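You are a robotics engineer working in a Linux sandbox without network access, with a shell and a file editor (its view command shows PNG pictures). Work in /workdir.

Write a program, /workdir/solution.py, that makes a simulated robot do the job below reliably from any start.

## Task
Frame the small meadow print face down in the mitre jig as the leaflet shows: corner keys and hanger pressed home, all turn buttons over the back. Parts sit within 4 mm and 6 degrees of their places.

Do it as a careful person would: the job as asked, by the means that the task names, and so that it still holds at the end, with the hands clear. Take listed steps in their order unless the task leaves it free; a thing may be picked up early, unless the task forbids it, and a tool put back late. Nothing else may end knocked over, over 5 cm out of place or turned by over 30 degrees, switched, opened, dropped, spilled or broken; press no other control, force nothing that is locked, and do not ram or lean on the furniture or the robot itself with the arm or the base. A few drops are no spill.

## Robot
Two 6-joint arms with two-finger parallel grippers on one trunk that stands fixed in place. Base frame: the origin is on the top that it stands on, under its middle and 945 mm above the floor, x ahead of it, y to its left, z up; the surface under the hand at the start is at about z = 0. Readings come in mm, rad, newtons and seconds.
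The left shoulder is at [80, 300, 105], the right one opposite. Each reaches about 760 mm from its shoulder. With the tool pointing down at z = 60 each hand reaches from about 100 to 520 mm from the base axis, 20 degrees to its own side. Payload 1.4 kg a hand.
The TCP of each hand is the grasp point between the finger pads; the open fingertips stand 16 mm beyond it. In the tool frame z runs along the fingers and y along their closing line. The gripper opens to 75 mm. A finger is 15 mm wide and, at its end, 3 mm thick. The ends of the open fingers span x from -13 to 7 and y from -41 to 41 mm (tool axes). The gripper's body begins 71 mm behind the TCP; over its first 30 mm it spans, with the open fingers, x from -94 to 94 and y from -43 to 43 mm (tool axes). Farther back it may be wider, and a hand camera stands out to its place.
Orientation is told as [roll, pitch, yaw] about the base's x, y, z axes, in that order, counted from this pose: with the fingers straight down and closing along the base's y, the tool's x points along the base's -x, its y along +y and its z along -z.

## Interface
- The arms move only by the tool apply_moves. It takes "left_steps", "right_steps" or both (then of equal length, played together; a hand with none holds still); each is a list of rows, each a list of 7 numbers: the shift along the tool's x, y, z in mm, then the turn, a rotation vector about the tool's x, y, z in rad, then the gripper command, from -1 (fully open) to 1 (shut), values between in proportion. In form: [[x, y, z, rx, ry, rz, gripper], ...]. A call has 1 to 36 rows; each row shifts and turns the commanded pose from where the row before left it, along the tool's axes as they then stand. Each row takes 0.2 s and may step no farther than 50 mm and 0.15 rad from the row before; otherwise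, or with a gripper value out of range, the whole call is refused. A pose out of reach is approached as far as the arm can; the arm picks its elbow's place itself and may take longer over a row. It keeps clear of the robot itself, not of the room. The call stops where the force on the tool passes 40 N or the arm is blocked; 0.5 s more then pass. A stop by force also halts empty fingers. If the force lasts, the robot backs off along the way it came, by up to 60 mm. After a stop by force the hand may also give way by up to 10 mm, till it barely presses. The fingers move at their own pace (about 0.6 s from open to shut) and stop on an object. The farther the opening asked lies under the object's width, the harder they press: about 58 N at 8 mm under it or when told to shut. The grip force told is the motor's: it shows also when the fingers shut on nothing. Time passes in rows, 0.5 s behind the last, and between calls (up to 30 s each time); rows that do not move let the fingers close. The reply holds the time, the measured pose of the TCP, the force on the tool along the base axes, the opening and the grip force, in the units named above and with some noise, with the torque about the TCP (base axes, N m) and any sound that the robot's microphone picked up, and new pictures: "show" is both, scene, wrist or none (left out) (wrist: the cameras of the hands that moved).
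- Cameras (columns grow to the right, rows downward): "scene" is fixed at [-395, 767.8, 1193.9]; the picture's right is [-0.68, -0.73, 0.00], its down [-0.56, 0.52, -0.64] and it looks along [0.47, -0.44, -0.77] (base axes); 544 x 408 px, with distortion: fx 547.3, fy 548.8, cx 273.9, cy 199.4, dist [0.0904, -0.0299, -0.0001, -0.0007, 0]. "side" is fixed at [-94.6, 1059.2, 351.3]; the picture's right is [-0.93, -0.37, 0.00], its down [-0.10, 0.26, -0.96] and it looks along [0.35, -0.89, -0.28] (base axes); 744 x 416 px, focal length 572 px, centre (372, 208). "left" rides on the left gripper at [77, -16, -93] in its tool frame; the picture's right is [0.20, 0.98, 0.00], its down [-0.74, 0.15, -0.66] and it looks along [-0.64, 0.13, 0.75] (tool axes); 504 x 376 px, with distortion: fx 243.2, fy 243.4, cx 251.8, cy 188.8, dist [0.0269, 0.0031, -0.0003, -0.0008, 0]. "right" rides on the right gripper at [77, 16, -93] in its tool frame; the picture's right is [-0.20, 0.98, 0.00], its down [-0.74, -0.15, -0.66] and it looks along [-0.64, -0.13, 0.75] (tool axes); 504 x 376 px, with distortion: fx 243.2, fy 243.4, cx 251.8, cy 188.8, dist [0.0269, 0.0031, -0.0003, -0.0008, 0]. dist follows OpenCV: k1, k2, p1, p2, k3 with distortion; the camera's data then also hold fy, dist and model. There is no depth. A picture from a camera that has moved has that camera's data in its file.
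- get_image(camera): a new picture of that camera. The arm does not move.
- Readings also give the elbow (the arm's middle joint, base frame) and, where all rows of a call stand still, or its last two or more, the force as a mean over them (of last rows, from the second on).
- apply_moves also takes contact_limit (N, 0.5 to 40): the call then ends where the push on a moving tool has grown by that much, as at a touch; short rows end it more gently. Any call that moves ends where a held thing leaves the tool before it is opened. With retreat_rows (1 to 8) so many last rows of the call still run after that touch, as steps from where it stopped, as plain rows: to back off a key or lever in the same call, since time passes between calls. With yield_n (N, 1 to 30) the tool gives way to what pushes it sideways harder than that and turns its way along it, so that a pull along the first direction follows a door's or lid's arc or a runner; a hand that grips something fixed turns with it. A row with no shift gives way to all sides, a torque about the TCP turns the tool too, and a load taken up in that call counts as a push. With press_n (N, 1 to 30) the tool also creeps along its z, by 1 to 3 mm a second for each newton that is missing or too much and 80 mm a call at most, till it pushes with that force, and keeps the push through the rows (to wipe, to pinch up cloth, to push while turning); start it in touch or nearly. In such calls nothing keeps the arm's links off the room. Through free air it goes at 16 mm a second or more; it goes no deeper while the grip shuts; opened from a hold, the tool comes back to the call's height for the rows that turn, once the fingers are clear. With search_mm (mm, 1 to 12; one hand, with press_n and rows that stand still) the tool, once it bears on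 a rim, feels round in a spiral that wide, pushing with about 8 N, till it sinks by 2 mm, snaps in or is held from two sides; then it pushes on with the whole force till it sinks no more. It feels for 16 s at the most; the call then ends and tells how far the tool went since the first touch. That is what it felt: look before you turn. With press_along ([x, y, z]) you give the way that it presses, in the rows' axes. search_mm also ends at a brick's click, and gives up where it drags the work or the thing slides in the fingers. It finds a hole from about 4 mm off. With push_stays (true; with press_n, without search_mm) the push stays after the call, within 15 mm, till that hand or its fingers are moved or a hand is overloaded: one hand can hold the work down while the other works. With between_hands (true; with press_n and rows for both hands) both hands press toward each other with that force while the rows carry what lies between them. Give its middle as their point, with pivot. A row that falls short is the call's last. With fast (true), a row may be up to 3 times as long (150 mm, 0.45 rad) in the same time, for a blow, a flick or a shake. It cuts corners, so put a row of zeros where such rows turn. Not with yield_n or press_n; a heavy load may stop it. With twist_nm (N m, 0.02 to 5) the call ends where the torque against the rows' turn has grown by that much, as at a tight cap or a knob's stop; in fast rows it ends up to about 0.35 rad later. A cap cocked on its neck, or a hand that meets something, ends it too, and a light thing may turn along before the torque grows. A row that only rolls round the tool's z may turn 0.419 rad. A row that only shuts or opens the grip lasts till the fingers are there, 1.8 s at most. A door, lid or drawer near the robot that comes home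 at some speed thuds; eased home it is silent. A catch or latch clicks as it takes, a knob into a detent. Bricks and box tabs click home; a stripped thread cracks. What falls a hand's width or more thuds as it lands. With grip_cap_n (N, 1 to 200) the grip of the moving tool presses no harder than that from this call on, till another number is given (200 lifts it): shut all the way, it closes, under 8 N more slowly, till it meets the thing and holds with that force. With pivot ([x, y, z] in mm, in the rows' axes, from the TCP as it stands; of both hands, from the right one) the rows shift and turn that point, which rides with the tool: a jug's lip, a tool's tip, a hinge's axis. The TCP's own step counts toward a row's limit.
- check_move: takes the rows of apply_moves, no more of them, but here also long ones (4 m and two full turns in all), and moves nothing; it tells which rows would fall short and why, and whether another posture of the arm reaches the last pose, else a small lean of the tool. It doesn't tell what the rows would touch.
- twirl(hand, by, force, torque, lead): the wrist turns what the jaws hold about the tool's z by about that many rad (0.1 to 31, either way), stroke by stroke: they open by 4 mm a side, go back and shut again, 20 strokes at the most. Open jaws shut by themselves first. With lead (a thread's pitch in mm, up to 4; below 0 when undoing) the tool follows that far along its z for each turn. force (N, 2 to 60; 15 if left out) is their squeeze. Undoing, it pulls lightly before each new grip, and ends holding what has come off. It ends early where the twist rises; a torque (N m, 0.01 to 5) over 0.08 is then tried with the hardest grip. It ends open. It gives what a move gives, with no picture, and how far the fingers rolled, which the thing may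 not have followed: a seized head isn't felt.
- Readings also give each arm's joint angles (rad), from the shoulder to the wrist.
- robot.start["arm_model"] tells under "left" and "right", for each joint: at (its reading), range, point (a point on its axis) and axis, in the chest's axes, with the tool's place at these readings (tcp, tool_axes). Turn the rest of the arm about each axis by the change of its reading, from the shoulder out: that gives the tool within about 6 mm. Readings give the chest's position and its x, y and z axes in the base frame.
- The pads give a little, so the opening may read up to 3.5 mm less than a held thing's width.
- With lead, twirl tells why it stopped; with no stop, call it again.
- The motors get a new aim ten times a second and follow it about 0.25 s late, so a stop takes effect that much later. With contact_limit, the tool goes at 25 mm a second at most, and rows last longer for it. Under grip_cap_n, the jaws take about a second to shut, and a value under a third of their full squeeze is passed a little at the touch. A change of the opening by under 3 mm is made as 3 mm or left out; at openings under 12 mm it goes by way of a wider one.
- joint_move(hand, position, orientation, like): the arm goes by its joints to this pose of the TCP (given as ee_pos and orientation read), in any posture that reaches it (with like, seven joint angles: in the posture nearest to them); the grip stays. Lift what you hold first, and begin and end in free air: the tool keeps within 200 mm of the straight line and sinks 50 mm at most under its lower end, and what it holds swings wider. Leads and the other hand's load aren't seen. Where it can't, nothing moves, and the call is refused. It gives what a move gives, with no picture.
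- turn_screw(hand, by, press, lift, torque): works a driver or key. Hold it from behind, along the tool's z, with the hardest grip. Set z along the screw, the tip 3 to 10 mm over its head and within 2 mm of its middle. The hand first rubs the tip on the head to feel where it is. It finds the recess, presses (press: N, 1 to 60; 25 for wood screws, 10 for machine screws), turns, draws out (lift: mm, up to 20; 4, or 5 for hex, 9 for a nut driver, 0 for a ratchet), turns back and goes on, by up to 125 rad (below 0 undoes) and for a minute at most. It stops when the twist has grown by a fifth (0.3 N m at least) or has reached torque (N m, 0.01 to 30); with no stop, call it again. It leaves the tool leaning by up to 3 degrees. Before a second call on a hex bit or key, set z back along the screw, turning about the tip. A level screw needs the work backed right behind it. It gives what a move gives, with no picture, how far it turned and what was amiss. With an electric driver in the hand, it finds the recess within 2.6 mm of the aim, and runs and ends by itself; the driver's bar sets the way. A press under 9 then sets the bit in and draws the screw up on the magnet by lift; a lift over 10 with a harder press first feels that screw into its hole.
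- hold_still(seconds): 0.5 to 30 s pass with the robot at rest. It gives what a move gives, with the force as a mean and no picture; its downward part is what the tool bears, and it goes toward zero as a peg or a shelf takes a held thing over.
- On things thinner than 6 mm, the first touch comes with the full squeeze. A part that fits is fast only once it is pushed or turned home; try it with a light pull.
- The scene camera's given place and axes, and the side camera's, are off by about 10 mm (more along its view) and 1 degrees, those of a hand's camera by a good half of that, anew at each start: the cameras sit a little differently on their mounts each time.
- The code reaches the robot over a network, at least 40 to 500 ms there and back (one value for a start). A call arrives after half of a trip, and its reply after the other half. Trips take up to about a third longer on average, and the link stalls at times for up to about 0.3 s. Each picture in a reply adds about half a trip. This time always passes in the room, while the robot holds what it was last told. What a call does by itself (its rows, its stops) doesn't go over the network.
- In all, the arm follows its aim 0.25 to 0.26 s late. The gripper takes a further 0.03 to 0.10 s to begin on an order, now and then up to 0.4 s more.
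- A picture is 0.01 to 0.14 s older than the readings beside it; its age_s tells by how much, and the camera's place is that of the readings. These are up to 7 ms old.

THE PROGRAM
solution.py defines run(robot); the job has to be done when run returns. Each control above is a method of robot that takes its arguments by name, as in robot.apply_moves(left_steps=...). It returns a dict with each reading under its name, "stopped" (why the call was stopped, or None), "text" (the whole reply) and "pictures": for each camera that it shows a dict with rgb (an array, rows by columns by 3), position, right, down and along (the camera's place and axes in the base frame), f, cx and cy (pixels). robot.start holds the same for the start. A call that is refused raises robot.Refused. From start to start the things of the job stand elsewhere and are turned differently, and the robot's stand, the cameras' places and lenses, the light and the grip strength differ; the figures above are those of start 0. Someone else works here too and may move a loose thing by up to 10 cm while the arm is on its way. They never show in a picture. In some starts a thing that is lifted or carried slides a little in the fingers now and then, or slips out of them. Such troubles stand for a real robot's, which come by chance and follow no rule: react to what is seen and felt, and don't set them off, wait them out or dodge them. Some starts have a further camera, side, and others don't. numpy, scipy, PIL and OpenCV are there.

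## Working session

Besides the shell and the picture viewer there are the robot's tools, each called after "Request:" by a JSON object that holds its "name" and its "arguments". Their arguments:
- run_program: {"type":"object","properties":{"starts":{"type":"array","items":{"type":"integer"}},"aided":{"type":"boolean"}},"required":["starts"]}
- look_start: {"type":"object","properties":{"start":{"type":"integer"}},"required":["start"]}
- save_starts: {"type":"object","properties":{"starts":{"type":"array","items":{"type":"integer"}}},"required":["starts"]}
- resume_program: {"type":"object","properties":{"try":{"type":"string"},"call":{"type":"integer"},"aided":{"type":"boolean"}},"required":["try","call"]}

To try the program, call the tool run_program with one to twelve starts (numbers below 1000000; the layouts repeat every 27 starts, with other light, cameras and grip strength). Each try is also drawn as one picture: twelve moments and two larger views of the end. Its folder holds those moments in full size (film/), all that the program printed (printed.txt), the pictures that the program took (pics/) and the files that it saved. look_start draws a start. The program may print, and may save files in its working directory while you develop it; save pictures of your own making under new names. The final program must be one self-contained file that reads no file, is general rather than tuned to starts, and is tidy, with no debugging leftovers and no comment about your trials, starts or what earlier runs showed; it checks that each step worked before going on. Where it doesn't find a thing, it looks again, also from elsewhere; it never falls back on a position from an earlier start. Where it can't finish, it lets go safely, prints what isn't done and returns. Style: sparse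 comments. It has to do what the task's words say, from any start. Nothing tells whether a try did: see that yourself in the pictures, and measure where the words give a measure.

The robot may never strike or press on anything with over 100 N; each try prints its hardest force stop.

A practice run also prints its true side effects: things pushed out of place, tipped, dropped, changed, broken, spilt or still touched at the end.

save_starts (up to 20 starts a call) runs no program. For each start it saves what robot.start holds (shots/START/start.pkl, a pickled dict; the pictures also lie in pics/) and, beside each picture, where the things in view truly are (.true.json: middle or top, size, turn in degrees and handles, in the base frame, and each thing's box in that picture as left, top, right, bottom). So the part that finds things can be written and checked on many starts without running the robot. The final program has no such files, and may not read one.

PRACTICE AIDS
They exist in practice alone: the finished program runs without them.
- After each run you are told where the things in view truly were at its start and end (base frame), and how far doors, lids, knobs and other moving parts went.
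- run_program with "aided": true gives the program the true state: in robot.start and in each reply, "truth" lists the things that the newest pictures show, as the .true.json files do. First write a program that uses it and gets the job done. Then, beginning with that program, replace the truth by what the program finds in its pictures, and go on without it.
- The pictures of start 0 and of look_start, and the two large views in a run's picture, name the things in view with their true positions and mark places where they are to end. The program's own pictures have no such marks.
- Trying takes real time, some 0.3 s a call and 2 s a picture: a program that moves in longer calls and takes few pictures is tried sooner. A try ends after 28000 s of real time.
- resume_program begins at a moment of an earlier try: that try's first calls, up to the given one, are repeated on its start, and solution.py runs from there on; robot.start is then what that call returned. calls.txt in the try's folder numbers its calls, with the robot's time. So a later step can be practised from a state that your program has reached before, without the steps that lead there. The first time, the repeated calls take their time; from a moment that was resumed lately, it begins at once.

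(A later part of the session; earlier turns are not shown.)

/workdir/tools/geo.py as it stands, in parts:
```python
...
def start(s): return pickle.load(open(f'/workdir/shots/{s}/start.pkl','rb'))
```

View /workdir/tmp/o.png

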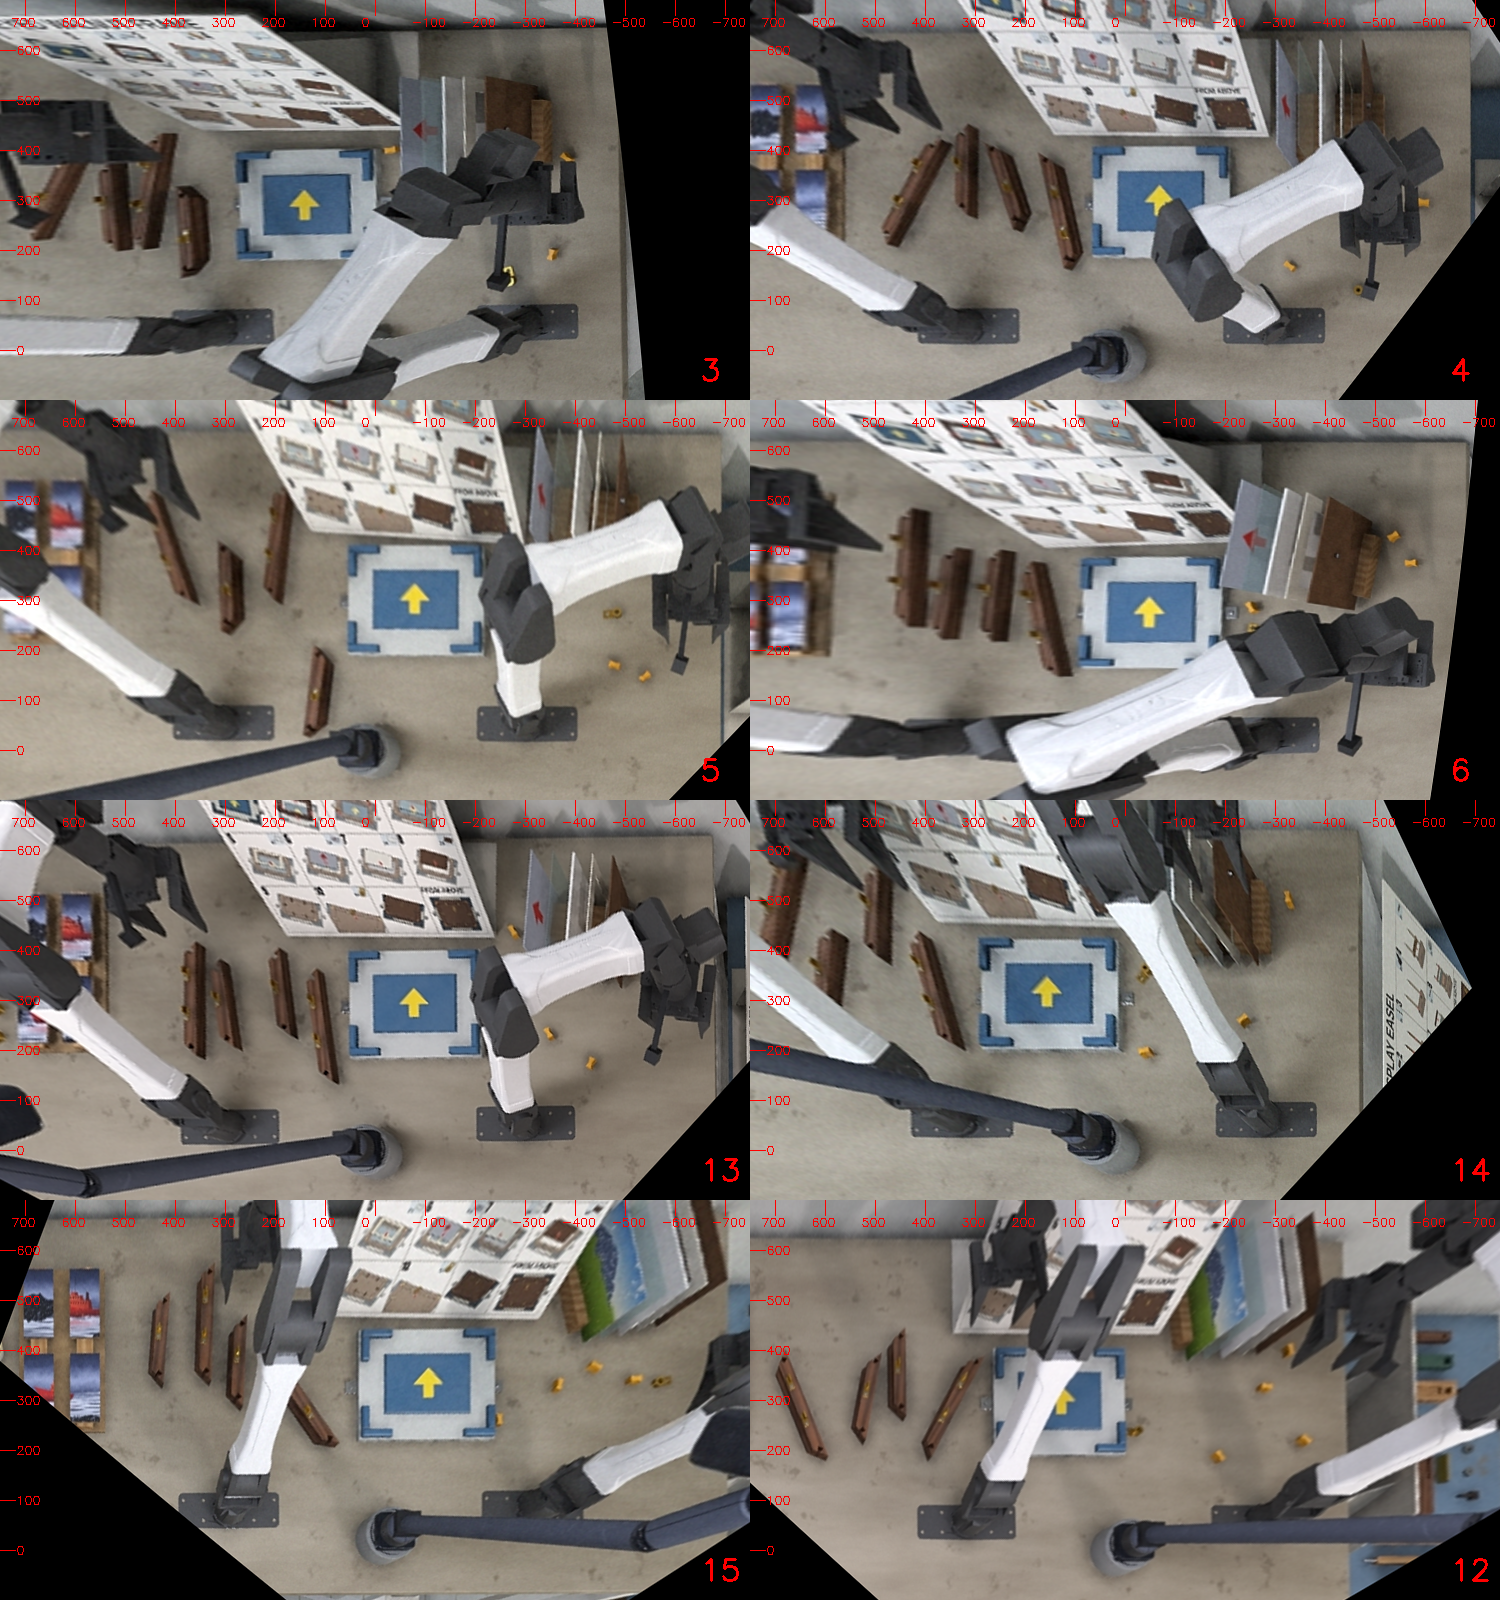

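```bash
cd /workdir; python3 - <<'E'
import sys; sys.path.insert(0,'/workdir/tools')
from geo import *
np.set_printoptions(precision=4,suppress=True,linewidth=150)
def fk(m,q):
    T=np.eye(4); P=[];A=[]
    for i in range(7):
        a=np.array(m['axis'][i],float); p=np.array(m['point'][i])
        P.append(T[:3,:3]@p+T[:3,3]); A.append(T[:3,:3]@a)
        if np.linalg.norm(a)<.5: continue
        a/=np.linalg.norm(a)
        R=Rot.from_rotvec(a*(q[i]-m['at'][i])).as_matrix()
        M=np.eye(4); M[:3,:3]=R; M[:3,3]=p-R@p
        T=T@M
    return T[:3,:3]@np.array(m['tcp'])+T[:3,3], T[:3,:3]@np.array(m['tool_axes']).T, np.array(P),np.array(A)
for s in [0,1,18]:
  d=start(s)
  for h in ['left','right']:
    m=d['arm_model'][h]
    p,R,P,A=fk(m,[0,0,0,np.pi/2,np.pi/2,np.pi/2,0])
    print(s,h,p,R.ravel()); 
    if s==0: print(np.c_[P,A])
    c=d['pictures'][h]; Rt=np.array(m['tool_axes']).T
    print('  cam',Rt.T@(c['position']-np.array(m['tcp'])-[0,0,105]),Rt.T@c['right'],Rt.T@c['down'],Rt.T@c['along'],c['f'],c['cx'],c['cy'],c['dist'])
    o=d[h+'_orientation']; print('  ori',(Rot.from_euler('xyz',o).as_matrix()@np.diag([-1,1,-1])-Rt).ravel())
E
```

```text
0 left [280.9617 299.9692  83.6873] [-1.      0.     -0.     -0.      1.      0.      0.0001  0.     -1.    ]
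[[ 60.     300.     -40.9      0.       0.      -1.    ]
 [ 80.001  299.9606   0.       0.0001   1.       0.    ]
 [ 80.001  299.9606   0.       0.       0.       0.    ]
 [ 79.9951 299.9694 264.0277   0.0001   1.      -0.    ]
 [324.9567 299.9895 324.0255   0.0001   1.       0.    ]
 [364.4988 299.9888 249.9793   1.      -0.0001  -0.0001]
 [325.0414 300.0409 214.6781   0.      -0.       1.    ]]
  cam [ 76.4989 -16.6815 -93.2137] [0.203  0.9793 0.0002] [-0.7377  0.1531 -0.6576] [-0.6438  0.1333  0.7534] 243.2 251.8 188.8 [ 0.0269  0.0031 -0.0003 -0.0008  0.    ]
  ori [-0.     -0.001   0.0001 -0.001  -0.      0.0005 -0.0002  0.0005 -0.    ]
0 right [ 280.9673 -300.0025   83.7727] [-1.     -0.      0.     -0.      1.     -0.0001 -0.0001 -0.0001 -1.    ]
[[  60.     -300.      -40.9       0.        0.        1.    ]
 [  80.001  -299.9816    0.       -0.        1.        0.    ]
 [  80.001  -299.9816    0.        0.        0.        0.    ]
 [  80.0356 -300.0109  264.0055   -0.        1.        0.    ]
 [ 325.0049 -300.0011  324.0139   -0.        1.       -0.    ]
 [ 364.4893 -299.9379  250.037    -1.0001   -0.       -0.    ]
 [ 324.9965 -300.0142  214.7569    0.       -0.0001   -1.    ]]
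  cam [ 76.9086  16.1336 -94.1347] [-0.2028  0.9793 -0.0002] [-0.7378 -0.1529 -0.6575] [-0.6438 -0.1332  0.7534] 243.2 251.8 188.8 [ 0.0269  0.0031 -0.0003 -0.0008  0.    ]
  ori [ 0.      0.0007  0.      0.0007 -0.     -0.0003 -0.     -0.0003 -0.    ]
1 left [281.0248 300.0503  83.7646] [-1.      0.      0.     -0.0001  1.     -0.     -0.0001 -0.     -1.    ]
  cam [ 76.2787 -16.1861 -93.2306] [0.2029 0.9791 0.0004] [-0.7383  0.1532 -0.657 ] [-0.6434  0.1331  0.7539] 243.2 251.8 188.8 [ 0.0269  0.0031 -0.0003 -0.0008  0.    ]
  ori [ 0.      0.0001 -0.0003  0.0002  0.     -0.0001  0.0003 -0.0001 -0.    ]
1 right [ 280.9811 -300.0027   83.7021] [-1.      0.     -0.      0.      1.      0.      0.0001  0.     -1.    ]
  cam [ 77.3006  16.4839 -94.5005] [-0.2032  0.9791  0.0002] [-0.7382 -0.1531 -0.657 ] [-0.6432 -0.1336  0.754 ] 243.2 251.8 188.8 [ 0.0269  0.0031 -0.0003 -0.0008  0.    ]
  ori [ 0.      0.0008 -0.      0.0008 -0.     -0.0013 -0.0001 -0.0013  0.0001]
18 left [281.0222 300.0416  83.7224] [-1.     -0.0002 -0.     -0.0001  1.     -0.0001  0.      0.     -1.    ]
  cam [ 77.6518 -14.7331 -93.2198] [0.2029 0.9793 0.0001] [-0.7384  0.153  -0.6568] [-0.6432  0.1331  0.754 ] 243.2 251.8 188.8 [ 0.0269  0.0031 -0.0003 -0.0008  0.    ]
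  ori [ 0.     -0.0008  0.0007 -0.0008 -0.     -0.0009 -0.0007 -0.001   0.    ]
18 right [ 281.0393 -300.0009   83.7899] [-1.      0.0001  0.0002  0.      1.     -0.     -0.0002 -0.     -1.    ]
  cam [ 78.1204  16.3009 -94.1838] [-0.2029  0.9792 -0.0001] [-0.7385 -0.153  -0.6567] [-0.6431 -0.1332  0.7542] 243.2 251.8 188.8 [ 0.0269  0.0031 -0.0003 -0.0008  0.    ]
  ori [-0.      0.0009  0.0007  0.0009 -0.     -0.0007 -0.0007 -0.0007 -0.    ]
```

```bash
cd /workdir; mkdir -p dev; cat > dev/base.py <<'E'
import numpy as np, cv2, pickle
from scipy.spatial.transform import Rotation as Rot
np.set_printoptions(precision=3, suppress=True, linewidth=170)
DOWN = np.diag([-1., 1., -1.])
def rv(v): return Rot.from_rotvec(v).as_matrix()
def vr(R): return Rot.from_matrix(R).as_rotvec()
def rpy(r=0, p=0, y=0): return Rot.from_euler('xyz', np.radians([r, p, y])).as_matrix() @ DOWN
def ik(side, p, R):
    s = 1 if side == 'left' else -1
    w = p - R @ [44., 0, 166.3] - [60, 300 * s, 105]
    az = np.arctan2(w[1], w[0])
    Rl = rv([0, 0, -az]) @ R
    z = Rl[:, 2]
    q6 = np.arcsin(np.clip(z[1], -1, 1))
    pit = np.arctan2(z[0], -z[2])
    B = rv([0, -pit, 0]) @ rv([q6, 0, 0]) @ DOWN
    M = B.T @ Rl
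    q7 = np.arctan2(M[1, 0], M[0, 0])
    r = np.hypot(w[0], w[1]) - 20 - 74 * np.sin(pit)
    h = w[2] + 74 * np.cos(pit)
    d = np.hypot(r, h); L1, L2 = 264., np.hypot(245, 60)
    c = (L1**2 + d * d - L2**2) / (2 * L1 * d)
    if abs(c) > 1: return None
    q2 = np.arctan2(r, h) - np.arccos(c)
    f = np.arctan2(r - L1 * np.sin(q2), h - L1 * np.cos(q2))
    q4 = f + np.arctan2(60, 245) - q2
    q5 = np.pi - pit - q2 - q4
    return np.array([-s * az, q2, 0, q4, q5, np.pi / 2 + s * q6, -s * q7])
class Arm:
    def __init__(s, robot, side, log):
        s.robot, s.side, s.log = robot, side, log
        s.r = robot.start; s.g = -1.
        s.cp, s.cR = s.p, s.R
    p = property(lambda s: np.array(s.r[s.side + '_ee_pos']))
    R = property(lambda s: Rot.from_euler('xyz', s.r[s.side + '_orientation']).as_matrix() @ DOWN)
    F = property(lambda s: np.array(s.r[s.side + '_contact_force']))
    q = property(lambda s: np.array(s.r[s.side + '_joint angles']))
    def rows(s, p, R, step=30, turn=.12, hold=2):
        n = int(max(1, np.ceil(np.linalg.norm(p - s.cp) / step), np.ceil(np.linalg.norm(vr(s.cR.T @ R)) / turn)))
        w = vr(s.cR.T @ R) / n; d = (p - s.cp) / n; out = []; Rc = s.cR
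        for i in range(n):
            out.append([*(Rc.T @ d), *w, s.g]); Rc = Rc @ rv(w)
        return [[float(x) for x in r] for r in out + [[0] * 6 + [s.g]] * hold]
    def go(s, p, R=None, g=None, step=30, turn=.12, hold=2, **kw):
        if g is not None: s.g = g
        p = np.array(p, float); R = s.cR if R is None else R
        rows = s.rows(p, R, step, turn, hold)
        for i in range(0, len(rows), 36):
            s.r = s.robot.apply_moves(**{s.side + '_steps': rows[i:i + 36]}, **kw)
        s.cp, s.cR = p, R
        s.log.append(s.r)
        print(len(s.log) - 1, 't', s.r['time'], s.side, 'cmd', p, 'err', s.p - p, 'rot', np.degrees(vr(s.R @ R.T)), 'F', s.F, 'open', s.r[s.side + '_opening'], s.r['stopped'])
        return s.r
E
cat > dev/e1.py <<'E'
def run(robot):
    log=[]; L=Arm(robot,'left',log); R=Arm(robot,'right',log)
    print([m for m in dir(robot) if not m.startswith('_')])
    print(ik('left',L.p,L.R),L.q); print(ik('right',R.p,R.R),R.q)
    print(R.go(R.p+[0,0,80],rpy(0,-20,0))['text'])
    R.go([300,-300,230],rpy(0,-30,0))
    n=np.array([-np.cos(.52),0,np.sin(.52)]); up=np.array([np.sin(.52),0,np.cos(.52)])
    for k,row in enumerate([225,140,55]):
        cols=[-230,-125,-20,85]
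        for y in (cols if k%2==0 else cols[::-1]):
            c=np.array([430,y,0])+up*row
            Rt=rpy(0,-42,0)
            cam=c+n*135
            p=cam-Rt@[77,16,-93]
            print(p,'clear',(p-c)@n,ik('right',p,Rt))
            p=p+n*max(0,40-(p-c)@n)
            r=R.go(p,Rt,show='wrist'); print(R.q)
    pickle.dump(log,open('log.pkl','wb'))
E
cat dev/base.py dev/e1.py > solution.py; python3 -c "
exec(open('dev/base.py').read())
n=np.array([-np.cos(.52),0,np.sin(.52)]); up=np.array([np.sin(.52),0,np.cos(.52)])
for row in [225,140,55]:
  for y in [-230,85]:
    c=np.array([430,y,0])+up*row
    Rt=rpy(0,-42,0)
    cam=c+n*135
    p=cam-Rt@[77,16,-93]
    print(p,'clear',(p-c)@n,ik('right',p,Rt))
print(ik('right',np.array([191.2,-626.7,128.3]),rpy(*np.degrees([-0.034, -0.004, -0.009]))))
print(ik('left',np.array([398.0, 294.9, 125.8]),rpy(*np.degrees([-0.01, 0.007, 0.003]))))
"
```

```text
[ 544.094 -246.     244.749] clear 22.598043100097232 [0.132 0.44  0.    0.924 1.049 1.659 0.099]
[544.094  69.    244.749] clear 22.598043100097232 None
[ 501.859 -246.     170.984] clear 22.598043100097186 [0.148 0.176 0.    1.578 0.66  1.669 0.11 ]
[501.859  69.    170.984] clear 22.598043100097186 None
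[ 459.624 -246.      97.219] clear 22.598043100097236 [0.167 0.046 0.    2.018 0.352 1.682 0.124]
[459.624  69.     97.219] clear 22.598043100097236 [0.855 0.749 0.    1.001 0.859 2.1   0.707]
[-1.073  0.355  0.     1.392  1.363  1.584 -1.064]
[0.009 0.44  0.    1.284 1.424 1.561 0.012]
```

```bash
cd /workdir; cat > dev/e1.py <<'E'
def run(robot):
    log=[]; L=Arm(robot,'left',log); R=Arm(robot,'right',log)
    print([m for m in dir(robot) if not m.startswith('_')])
    print(R.go(R.p+[0,0,80],rpy(0,-20,0))['text'])
    n=np.array([-np.cos(.52),0,np.sin(.52)]); up=np.array([np.sin(.52),0,np.cos(.52)])
    for A,cols0,sy in [(R,[-230,-125],1),(L,[85,-20],-1)]:
        A.go(A.p+[-30,0,30],rpy(0,-20,0))
        A.go([330,-sy*280,230],rpy(0,-30,0))
        for k,row in enumerate([225,140,55]):
            for y in (cols0 if k%2==0 else cols0[::-1]):
                c=np.array([430,y,0])+up*row
                Rt=rpy(0,-42,sy*10)
                cam=c+n*150
                p=cam-Rt@[77,16*sy,-93]
                print(p,'clear',(p-c)@n,ik(A.side,p,Rt))
                r=A.go(p,Rt,show='wrist'); print(A.q)
        A.go([330,-sy*280,230],rpy(0,-30,0))
    pickle.dump(log,open('log.pkl','wb'))
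E
cat dev/base.py dev/e1.py > solution.py
```

```text
(no output)
```

Request:
{"name": "run_program", "arguments": {"starts": [4]}}

```text
start 4: the program ran to its end; ended at 38 s after 19 calls; force stops 1, the hardest at 40 N; side effects: none; picture: runs/004_start4/film.png
truly, at the start (base frame, mm): long walnut moulding middle [283.0, 107.0, 11.0], turned -167.0 degrees; short walnut moulding middle [359.0, 297.0, 11.0], turned 0.0 degrees; long walnut moulding middle [323.0, 399.0, 11.0], turned -27.0 degrees; short walnut moulding middle [333.0, 209.0, 11.0], turned -161.0 degrees; acrylic glazing middle [440.0, -385.0, 70.0], turned 0.0 degrees; window mount middle [440.0, -457.0, 70.0], turned 0.0 degrees; small meadow print middle [440.0, -349.0, 70.0], turned 0.0 degrees; foam filler sheet middle [440.0, -422.0, 70.0], turned 0.0 degrees; hardboard back middle [440.0, -497.0, 70.0], turned 0.0 degrees; dovetail key middle [309.0, -443.0, 8.0], turned 95.0 degrees; dovetail key middle [283.0, -283.0, 8.0], turned 89.0 degrees; dovetail key middle [174.0, -334.0, 8.0], turned 98.0 degrees; dovetail key middle [297.0, -593.0, 8.0], turned -50.0 degrees; press-on hanger middle [124.0, -475.0, 5.0], turned 156.0 degrees; third turn button middle [369.0, 299.0, 26.0], turned to 0.0 degrees (shut 0.0, open 110.0); fifth turn button middle [368.0, 378.0, 26.0], turned to 0.0 degrees (shut 0.0, open 110.0)
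truly, at the end (base frame, mm): long walnut moulding middle [283.0, 107.0, 11.0], turned -167.0 degrees; short walnut moulding middle [359.0, 297.0, 11.0], turned 0.0 degrees; long walnut moulding middle [323.0, 399.0, 11.0], turned -27.0 degrees; short walnut moulding middle [333.0, 209.0, 11.0], turned -161.0 degrees; acrylic glazing middle [440.0, -385.0, 70.0], turned 0.0 degrees; window mount middle [440.0, -457.0, 70.0], turned 0.0 degrees; small meadow print middle [440.0, -349.0, 70.0], turned 0.0 degrees; foam filler sheet middle [440.0, -422.0, 70.0], turned 0.0 degrees; hardboard back middle [440.0, -497.0, 70.0], turned 0.0 degrees; dovetail key middle [309.0, -443.0, 8.0], turned 95.0 degrees; dovetail key middle [283.0, -283.0, 8.0], turned 89.0 degrees; dovetail key middle [174.0, -334.0, 8.0], turned 98.0 degrees; dovetail key middle [297.0, -593.0, 8.0], turned -50.0 degrees; press-on hanger middle [124.0, -475.0, 5.0], turned 156.0 degrees; fifth turn button middle [368.0, 378.0, 26.0], turned to 0.0 degrees (shut 0.0, open 110.0); fourth turn button middle [298.0, 414.0, 26.0], turned to 0.0 degrees (shut 0.0, open 110.0)
truly, parts that move: third turn button turns from 0 (shut) to 110 (open) degrees: 0 at the start, 0 to 0 on the way, 0 at the end; fifth turn button turns from 0 (shut) to 110 (open) degrees: 0 at the start, 0 to 0 on the way, 0 at the end; sixth turn button turns from 0 (shut) to 110 (open) degrees: 0 at the start, 0 to 0 on the way, 0 at the end; first turn button turns from 0 (shut) to 110 (open) degrees: 0 at the start, 0 to 0 on the way, 0 at the end; fourth turn button turns from 0 (shut) to 110 (open) degrees: 0 at the start, 0 to 0 on the way, 0 at the end
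3 0.195 1.588 0.002]
[ 447.57  -120.014  104.673] clear 36.761780237328004 [0.492 0.141 0.    1.879 0.414 1.781 0.24 ]
8 t 17.0 right cmd [ 447.57  -120.014  104.673] err [ 54.23  -47.486  38.327] rot [ -4.557 -11.522  -7.315] F [1.  0.9 2.2] open 75.2 stopped in row 6 (right hand): the force on the tool passed its limit at 40 N (the readings are from after the stop); the commanded pose is now the measured one
[0.401 0.145 0.    1.831 0.286 1.918 0.148]
9 t 19.7 right cmd [ 330. -280.  230.] err [ 16.2 -20.   11.9] rot [ -3.713 -10.769  -6.956] F [ 0.5  1.1 -2.4] open 75.2 None
10 t 21.3 left cmd [368.9 294.7 142.6] err [-0.9  0.  -0.8] rot [-0.27   0.978 -0.096] F [2.8 0.1 1.3] open 75.2 None
11 t 23.1 left cmd [330. 280. 230.] err [ 1.9  1.  -4.8] rot [-0.148  0.436 -0.372] F [-0.8  1.3 -2.1] open 75.2 None
[532.04   80.014 252.202] clear 36.761780237328026 None
12 t 25.8 left cmd [532.04   80.014 252.202] err [-1.34   2.386  5.298] rot [-0.933 -0.942 -0.208] F [-3.6  2.4 -2.4] open 75.2 None
[0.475 0.764 0.    0.314 1.332 1.763 0.229]
[532.04  -24.986 252.202] clear 36.761780237328026 None
13 t 26.7 left cmd [532.04  -24.986 252.202] err [ -3.74  104.786   2.998] rot [-0.487 -0.319 -0.297] F [0.1 0.6 0.3] open 75.2 None
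[0.483 0.799 0.    0.25  1.374 1.768 0.232]
[489.805 -24.986 178.437] clear 36.76178023732801 [0.724 0.679 0.    0.81  0.997 1.928 0.427]
14 t 28.5 left cmd [489.805 -24.986 178.437] err [ -4.005 104.186  -7.037] rot [ 0.543  1.301 -0.335] F [ 4.3 -2.3  1.7] open 75.2 None
[0.534 0.358 0.    1.326 0.78  1.801 0.269]
[489.805  80.014 178.437] clear 36.76178023732801 [0.53  0.351 0.    1.32  0.769 1.806 0.269]
15 t 30.4 left cmd [489.805  80.014 178.437] err [ -4.305 103.586  -5.637] rot [0.417 1.151 0.564] F [ 3.8 -2.6  1.8] open 75.2 None
[0.29  0.18  0.    1.557 0.698 1.655 0.093]
[447.57   80.014 104.673] clear 36.761780237328004 [0.587 0.221 0.    1.781 0.45  1.842 0.314]
16 t 32.2 left cmd [447.57   80.014 104.673] err [ -4.67  103.686  -4.973] rot [ 0.308  1.228 -0.295] F [4.1 0.4 1.4] open 75.2 None
[0.321 0.045 0.    1.997 0.393 1.663 0.106]
[447.57  -24.986 104.673] clear 36.761780237328004 [0.787 0.49  0.    1.403 0.614 1.966 0.481]
17 t 34.2 left cmd [447.57  -24.986 104.673] err [ -5.57  105.386  -0.273] rot [-0.333 -0.171 -0.41 ] F [-3.5  2.4 -1.6] open 75.2 None
[0.592 0.197 0.    1.812 0.436 1.838 0.314]
18 t 37.7 left cmd [330. 280. 230.] err [ -4.4 102.7  -3. ] rot [ 0.149 -0.08   0.201] F [-1.2 -1.8 -2.9] open 75.2 None
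```

```bash
cd /workdir; ls runs/004_start4 runs/004_start4/pics; head -40 runs/004_start4/printed.txt; cat runs/004_start4/calls.txt | cut -c1-200; python3 - <<'E'
import pickle,cv2,numpy as np,glob
f=glob.glob('/workdir/runs/004_start4/**/log.pkl',recursive=True); print(f)
L=pickle.load(open(f[0],'rb'))
print(L[13]['text']); print(L[13].keys())
ims=[]
for r in L:
    for c,p in r.get('pictures',{}).items():
        ims.append(cv2.resize(p['rgb'][::-1,::-1,::-1],None,fx=1.3,fy=1.3,interpolation=cv2.INTER_CUBIC))
print(len(ims))
cv2.imwrite('/workdir/tmp/a.png',np.vstack([np.hstack(ims[i:i+3]) for i in range(0,12,3)]))
E
```

```text
runs/004_start4:
calls.txt
film
film.png
log.pkl
pics
printed.txt
solution.py

runs/004_start4/pics:
000_left.json
000_left.png
000_right.json
000_right.png
000_scene.json
000_scene.png
000_side.json
000_side.png
005_right.json
005_right.png
006_right.json
006_right.png
007_right.json
007_right.png
009_right.json
009_right.png
010_right.json
010_right.png
011_right.json
011_right.png
017_left.json
017_left.png
018_left.json
018_left.png
019_left.json
019_left.png
021_left.json
021_left.png
022_left.json
022_left.png
023_left.json
023_left.png
['Refused', 'start']
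0 t 1.2 right cmd [ 161.7 -544.7  208.3] err [ 0.8 -1.5 -9.7] rot [ 0.274  1.378 -0.192] F [ 2.6 -3.6  2.1] open 75.2 None
time: 1.2
left_ee_pos: [399.0, 294.3, 112.6]
left_orientation: [-0.014, 0.004, 0.0]
left_contact_force: [-0.3, 0.6, 0.7]
left_ft_torque: [-0.01, 0.04, 0.02]
left_opening: 75.2
left_gripper_force: 0.0
left_joint angles: [0.009, 0.436, 0.0, 1.342, 1.367, 1.557, 0.01]
left_elbow: [190.9, 299.0, 343.9]
right_ee_pos: [162.5, -546.2, 198.6]
right_orientation: [0.005, -0.325, -0.005]
right_contact_force: [2.6, -3.6, 2.1]
right_ft_torque: [0.02, 0.08, -0.09]
right_opening: 75.2
right_gripper_force: 0.0
right_joint angles: [-1.218, -0.023, 0.0, 1.532, 1.518, 1.265, -1.196]
right_elbow: [65.0, -313.0, 369.0]
right hand out of reach, approached as far as the arm can: row 3 (row 3: joint 4 at its end (1 is at the shoulder); short by 5.0 mm and 0.017 rad)
right joints allow a turn about the tool's z of: [0.698, -0.698]
chest position: [-0.1, -0.0, 105.0]
chest axes: [[1.0, 0.0, 0.0], [0.0, 1.0, 0.0], [0.0, 0.0, 1.0]]
1 t 2.0 right cmd [ 132.5 -546.2  228.6] err [ 28.1  -0.8 -29. ] rot [ 0.112  1.207 -0.363] F [ 1.1 -1.8 -1.2] open 75.2 None
2 t 5.5 right cmd [ 330. -280.  230.] err [ 23.5   0.5 -31.2] rot [-0.106  1.696  0.345] F [-2.5 -0.3 -2.6] open 75.2 None
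[ 532.04  -225.014  252.202] clear 36.761780237328026 [ 0.154  0.406  0.     0.942  1.061  1.557 -0.015]
3 t 8.1 right cmd [ 532.04  -225.014  252.202] err [ 23.46   -5.386 -26.902] rot [-0.882  0.841 -1.421] F [-3.2 -1.2 -0.1] open 75.2 None
[ 0.143  0.483  0.     0.935  1.007  1.576 -0.014]
[ 532.04  -120.014  252.202] clear 36.761780237328026 [0.399 0.594 0.    0.643 1.184 1.72  0.168]
4 t 10.0 right cmd [ 532.04  -120.014  252.202] err [ 26.36  -10.686 -25.302] rot [-2.047  0.042 -1.424] F [-10.9  -5.8  -5.9] open 75.2 None
[0.37  0.668 0.    0.628 1.134 1.742 0.141]
[ 489.805 -120.014  178.437] clear 36.76178023732801 [0.441 0.27  0.    1.43  0.726 1.748 0.2  ]
5 t 11.7 right cmd [ 489.805 -120.014  178.437] err [36.395 -3.386  9.063] rot [-0.393 -5.247 -1.088] F [ 1.3  1.5 11.9] open 75.2 None
[0.415 0.333 0.    1.358 0.649 1.775 0.164]
[ 489.805 -225.014  178.437] clear 36.76178023732801 [ 0.172  0.14   0.     1.592  0.677  1.569 -0.002]
6 t 13.6 right cmd [ 489.805 -225.014  178.437] err [28.995 21.814  3.863] rot [ 3.056 -4.05   2.438] F [-3.3  4.1  8.9] open 74.8 None
[0.19  0.202 0.    1.546 0.581 1.522 0.007]
[ 447.57  -225.014  104.673] clear 36.761780237328004 [0.195 0.003 0.    2.033 0.373 1.585 0.015]
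7 t 15.3 right cmd [ 447.57  -225.014  104.673] err [55.93   9.914 48.827] rot [  1.934 -13.275   0.506] F [-10.4   0.7  16.5] open 74.8 None
[0.195 0.038 0.    1.943 0.195 1.588 0.002]
1 1.2 s apply_moves
2 2.0 s apply_moves
3 5.5 s apply_moves
4 8.1 s apply_moves
5 10.0 s apply_moves
6 11.7 s apply_moves
7 13.6 s apply_moves
8 15.3 s apply_moves
9 17.0 s apply_moves
10 19.7 s apply_moves
11 21.3 s apply_moves
12 23.1 s apply_moves
13 25.8 s apply_moves
14 26.7 s apply_moves
15 28.5 s apply_moves
16 30.4 s apply_moves
17 32.2 s apply_moves
18 34.2 s apply_moves
19 37.7 s apply_moves
['/workdir/runs/004_start4/log.pkl']
time: 26.7
left_ee_pos: [528.3, 79.8, 255.2]
left_orientation: [-0.01, -0.74, -0.173]
left_contact_force: [0.1, 0.6, 0.3]
left_ft_torque: [-0.03, 0.0, -0.04]
left_opening: 75.2
left_gripper_force: 0.1
left_joint angles: [0.483, 0.799, 0.0, 0.25, 1.374, 1.768, 0.232]
left_elbow: [245.0, 203.2, 289.0]
left hand out of reach, approached as far as the arm can: row 1 (row 1: the arm can't take that pose from this posture; short by 22.0 mm and 0.0 rad)
right_ee_pos: [346.1, -300.1, 242.5]
right_orientation: [-0.068, -0.716, -0.08]
right_contact_force: [-0.4, 0.8, -2.7]
right_ft_torque: [0.01, -0.07, -0.03]
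right_opening: 75.2
right_gripper_force: 0.1
right_joint angles: [0.082, -0.337, 0.0, 1.744, 1.035, 1.745, 0.124]
right_elbow: [-6.9, -304.9, 354.1]
left joints allow a turn about the tool's z of: [0.175, -0.175]
chest position: [-0.1, -0.0, 105.0]
chest axes: [[1.0, 0.0, 0.0], [0.0, 1.0, 0.0], [0.0, 0.0, 1.0]]
stops so far: 1, the hardest at 40 N
dict_keys(['stopped', 'text', 'time', 'left_ee_pos', 'left_orientation', 'left_contact_force', 'left_ft_torque', 'left_opening', 'left_gripper_force', 'left_joint angles', 'left_elbow', 'left hand out of reach, approached as far as the arm can', 'right_ee_pos', 'right_orientation', 'right_contact_force', 'right_ft_torque', 'right_opening', 'right_gripper_force', 'right_joint angles', 'right_elbow', "left joints allow a turn about the tool's z of", 'chest position', 'chest axes', 'stops so far', 'pictures'])
12
```

View /workdir/tmp/a.png

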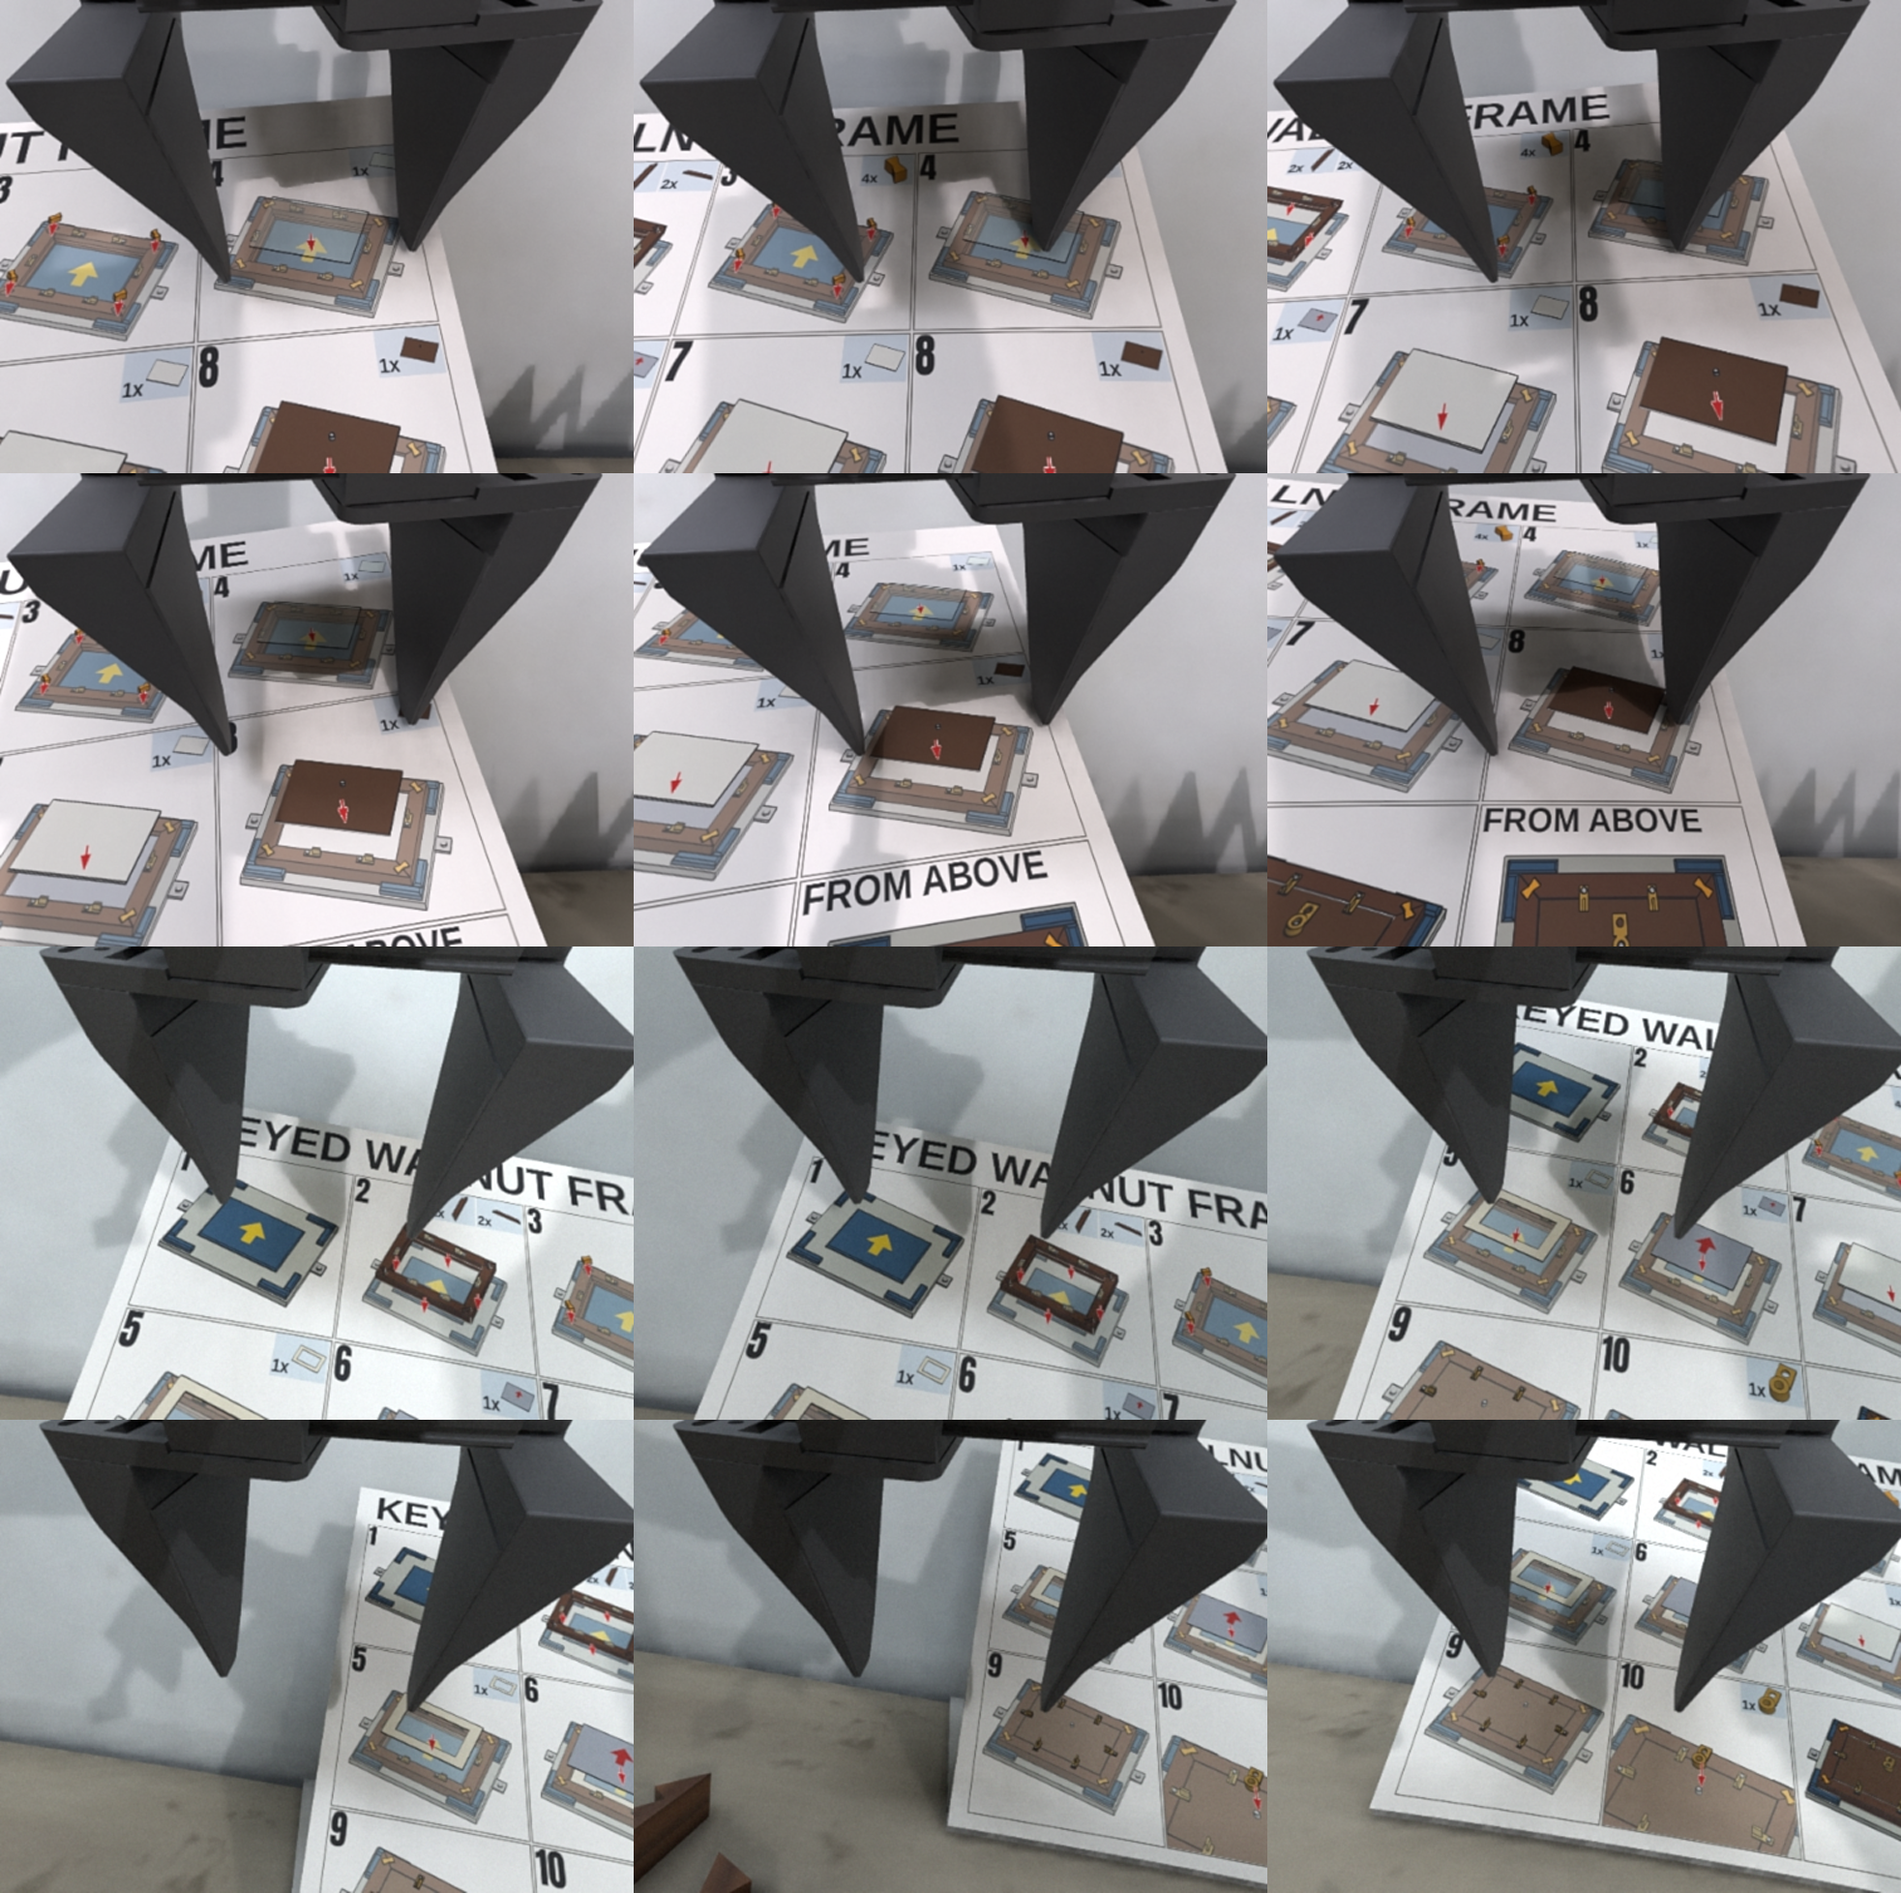

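```bash
cd /workdir; cat > dev/base.py <<'E'
import numpy as np, cv2, pickle
from scipy.spatial.transform import Rotation as Rot
np.set_printoptions(precision=2, suppress=True, linewidth=170)
DOWN = np.diag([-1., 1., -1.])
def rv(v): return Rot.from_rotvec(v).as_matrix()
def vr(R): return Rot.from_matrix(R).as_rotvec()
def rpy(r=0, p=0, y=0): return Rot.from_euler('xyz', np.radians([r, p, y])).as_matrix() @ DOWN
L1, L2, BEND = 264., np.hypot(245, 60), np.arctan2(60, 245)
LO = np.array([-2.58, -1.53, .04, -1.53, -1.53, -2.05]); HI = np.array([2.58, 2.05, 3.05, 1.53, 1.53, 2.05])
def ik(s, p, R):
    w = p - R @ [44., 0, 166.3] - [60, 300 * s, 105]
    az = np.arctan2(w[1], w[0])
    Rl = rv([0, 0, -az]) @ R
    z = Rl[:, 2]
    q6 = np.arcsin(np.clip(z[1], -1, 1))
    pit = np.arctan2(z[0], -z[2])
    M = (rv([0, -pit, 0]) @ rv([q6, 0, 0]) @ DOWN).T @ Rl
    q7 = np.arctan2(M[1, 0], M[0, 0])
    r = np.hypot(w[0], w[1]) - 20 - 74 * np.sin(pit)
    h = w[2] + 74 * np.cos(pit)
    d = np.hypot(r, h)
    c = (L1**2 + d * d - L2**2) / (2 * L1 * d)
    if abs(c) > 1: return None
    q2 = np.arctan2(r, h) - np.arccos(c)
    q4 = np.arctan2(r - L1 * np.sin(q2), h - L1 * np.cos(q2)) + BEND - q2
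    return np.array([az, q2, q4, np.pi - pit - q2 - q4, q6, q7])
def fk(s, q):
    az, q2, q4, q5, q6, q7 = q
    f = q2 + q4 - BEND; pit = np.pi - q2 - q4 - q5
    r = 20 + L1 * np.sin(q2) + L2 * np.sin(f) + 74 * np.sin(pit)
    h = L1 * np.cos(q2) + L2 * np.cos(f) - 74 * np.cos(pit)
    R = rv([0, 0, az]) @ rv([0, -pit, 0]) @ rv([q6, 0, 0]) @ DOWN @ rv([0, 0, q7])
    return np.array([60 + r * np.cos(az), 300 * s + r * np.sin(az), 105 + h]) + R @ [44., 0, 166.3], R
def margin(s, p, R):
    q = ik(s, np.array(p, float), R)
    if q is None: return -1
    return min((q - LO).min(), (HI - q).min(), q[2] - BEND - .25)
class Arm:
    def __init__(s, robot, side, log):
        s.robot, s.side, s.log = robot, side, log
        s.s = 1 if side == 'left' else -1
        s.r = robot.start; s.g = -1.
        s.cp, s.cR = s.p, s.R
    p = property(lambda s: np.array(s.r[s.side + '_ee_pos']))
    R = property(lambda s: Rot.from_euler('xyz', s.r[s.side + '_orientation']).as_matrix() @ DOWN)
    F = property(lambda s: np.array(s.r[s.side + '_contact_force']))
    q = property(lambda s: np.array(s.r[s.side + '_joint angles']))
    def line(s, p, R, step, turn):
        n = int(max(1, np.ceil(np.linalg.norm(p - s.cp) / step), np.ceil(np.linalg.norm(vr(s.cR.T @ R)) / turn)))
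        w = vr(s.cR.T @ R)
        return [(s.cp + (p - s.cp) * i / n, s.cR @ rv(w * i / n)) for i in range(1, n + 1)]
    def arc(s, p, R, step, turn):
        a, b = ik(s.s, s.cp, s.cR), ik(s.s, p, R)
        for n in range(1, 200):
            P = [fk(s.s, a + (b - a) * i / n) for i in range(n + 1)]
            if all(np.linalg.norm(P[i][0] - P[i + 1][0]) < step and np.linalg.norm(vr(P[i][1].T @ P[i + 1][1])) < turn for i in range(n)): return P[1:]
    def go(s, p, R=None, g=None, step=30, turn=.12, hold=2, arc=False, **kw):
        if g is not None: s.g = g
        p = np.array(p, float); R = s.cR if R is None else R
        if margin(s.s, p, R) < 0:
            print('UNREACHABLE', p, ik(s.s, p, R)); return None
        P = s.line(p, R, step, turn)
        if arc or min(margin(s.s, *x) for x in P) < 0: P = s.arc(p, R, step, turn)
        P = [(s.cp, s.cR)] + P + [P[-1]] * hold
        rows = [[float(x) for x in [*(a[1].T @ (b[0] - a[0])), *vr(a[1].T @ b[1]), s.g]] for a, b in zip(P, P[1:])]
        for i in range(0, len(rows), 36):
            s.r = s.robot.apply_moves(**{s.side + '_steps': rows[i:i + 36]}, **(kw if i + 36 >= len(rows) else {k: v for k, v in kw.items() if k != 'show'}))
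            if s.r['stopped']: break
        s.cp, s.cR = p, R
        s.r['cmd'] = (s.side, p, R)
        s.log.append(s.r)
        print(len(s.log) - 1, 't', s.r['time'], s.side, 'cmd', p, 'err', s.p - p, 'rot', np.degrees(vr(s.R @ R.T)), 'F', s.F, 'open', s.r[s.side + '_opening'], s.r['stopped'], [k + str(v) for k, v in s.r.items() if 'reach' in k or 'sound' in k])
        if s.r['stopped'] or 'out of reach' in s.r['text']: s.cp, s.cR = s.p, s.R
        return s.r
    def look(s, target, R, dist, up=.3, **kw):
        d = R @ np.array([-.644 + .738 * up, s.s * (.133 - .153 * up), .753 + .657 * up]); d /= np.linalg.norm(d)
        p = np.array(target) - d * dist - R @ [77, -16 * s.s, -93]
        return s.go(p, R, show='wrist', **kw)
def things(r, name): return [t for t in r['truth'] if name in t['name']]
E
cat > dev/e2.py <<'E'
def run(robot):
    log=[]; L=Arm(robot,'left',log); R=Arm(robot,'right',log)
    print(type(robot.start['truth']), str(robot.start['truth'])[:300])
    L.go([398,295,150],rpy(0,-10,0))
    for t,ya,di in [([359+70,297,20],0,150),([359,297,22],0,150),([359-70,297,20],0,150),([359,297,22],70,150),([359,297,22],-70,150),([359+70,297,22],-70,150),([359-70,297,22],70,150)]:
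        L.look(t,rpy(0,0,ya),di)
    L.look([359,297,15],rpy(0,-25,70),170,up=.45)
    L.look([359,297,15],rpy(0,-25,-70),170,up=.45)
    L.go([300,250,150],rpy(0,0,0))
    L.look([359-85,297,15],rpy(0,-30,0),150,up=.45)
    L.look([359-85,297,15],rpy(0,25,0),190,up=.3)
    L.go([300,300,150],rpy(0,0,0))
    R.go([230,-480,140],rpy(0,0,0))
    R.look([174,-334,16],rpy(0,0,0),150)
    R.look([124,-475,5],rpy(0,0,-90),150)
    R.look([124,-475,5],rpy(0,20,-60),170)
    R.look([124,-475,5],rpy(0,-20,-90),140,up=.5)
    R.go([230,-400,140],rpy(0,0,0))
    R.look([283,-283,16],rpy(0,25,0),170)
    R.look([283,-283,10],rpy(0,-20,0),140,up=.45)
    R.go([300,-200,130],rpy(0,0,30))
    R.look([290,-70,10],rpy(0,0,30),250)
    R.look([290,-70,10],rpy(0,0,90),250)
    R.look([200,-190,10],rpy(0,0,30),160)
    R.look([200,-190,10],rpy(0,-20,90),160,up=.45)
    R.look([380,-190,10],rpy(0,0,90),160)
    R.go([330,-200,110],rpy(0,-20,0))
    R.look([455,-220,45],rpy(0,-25,0),170,up=.15)
    R.look([455,-125,45],rpy(0,-25,10),170,up=.15)
    R.look([455,-40,45],rpy(0,-25,20),170,up=.15)
    R.go([330,-250,130],rpy(0,-20,0))
    pickle.dump(log,open('log.pkl','wb'))
E
cat dev/base.py dev/e2.py > solution.py
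```

```text
(no output)
```

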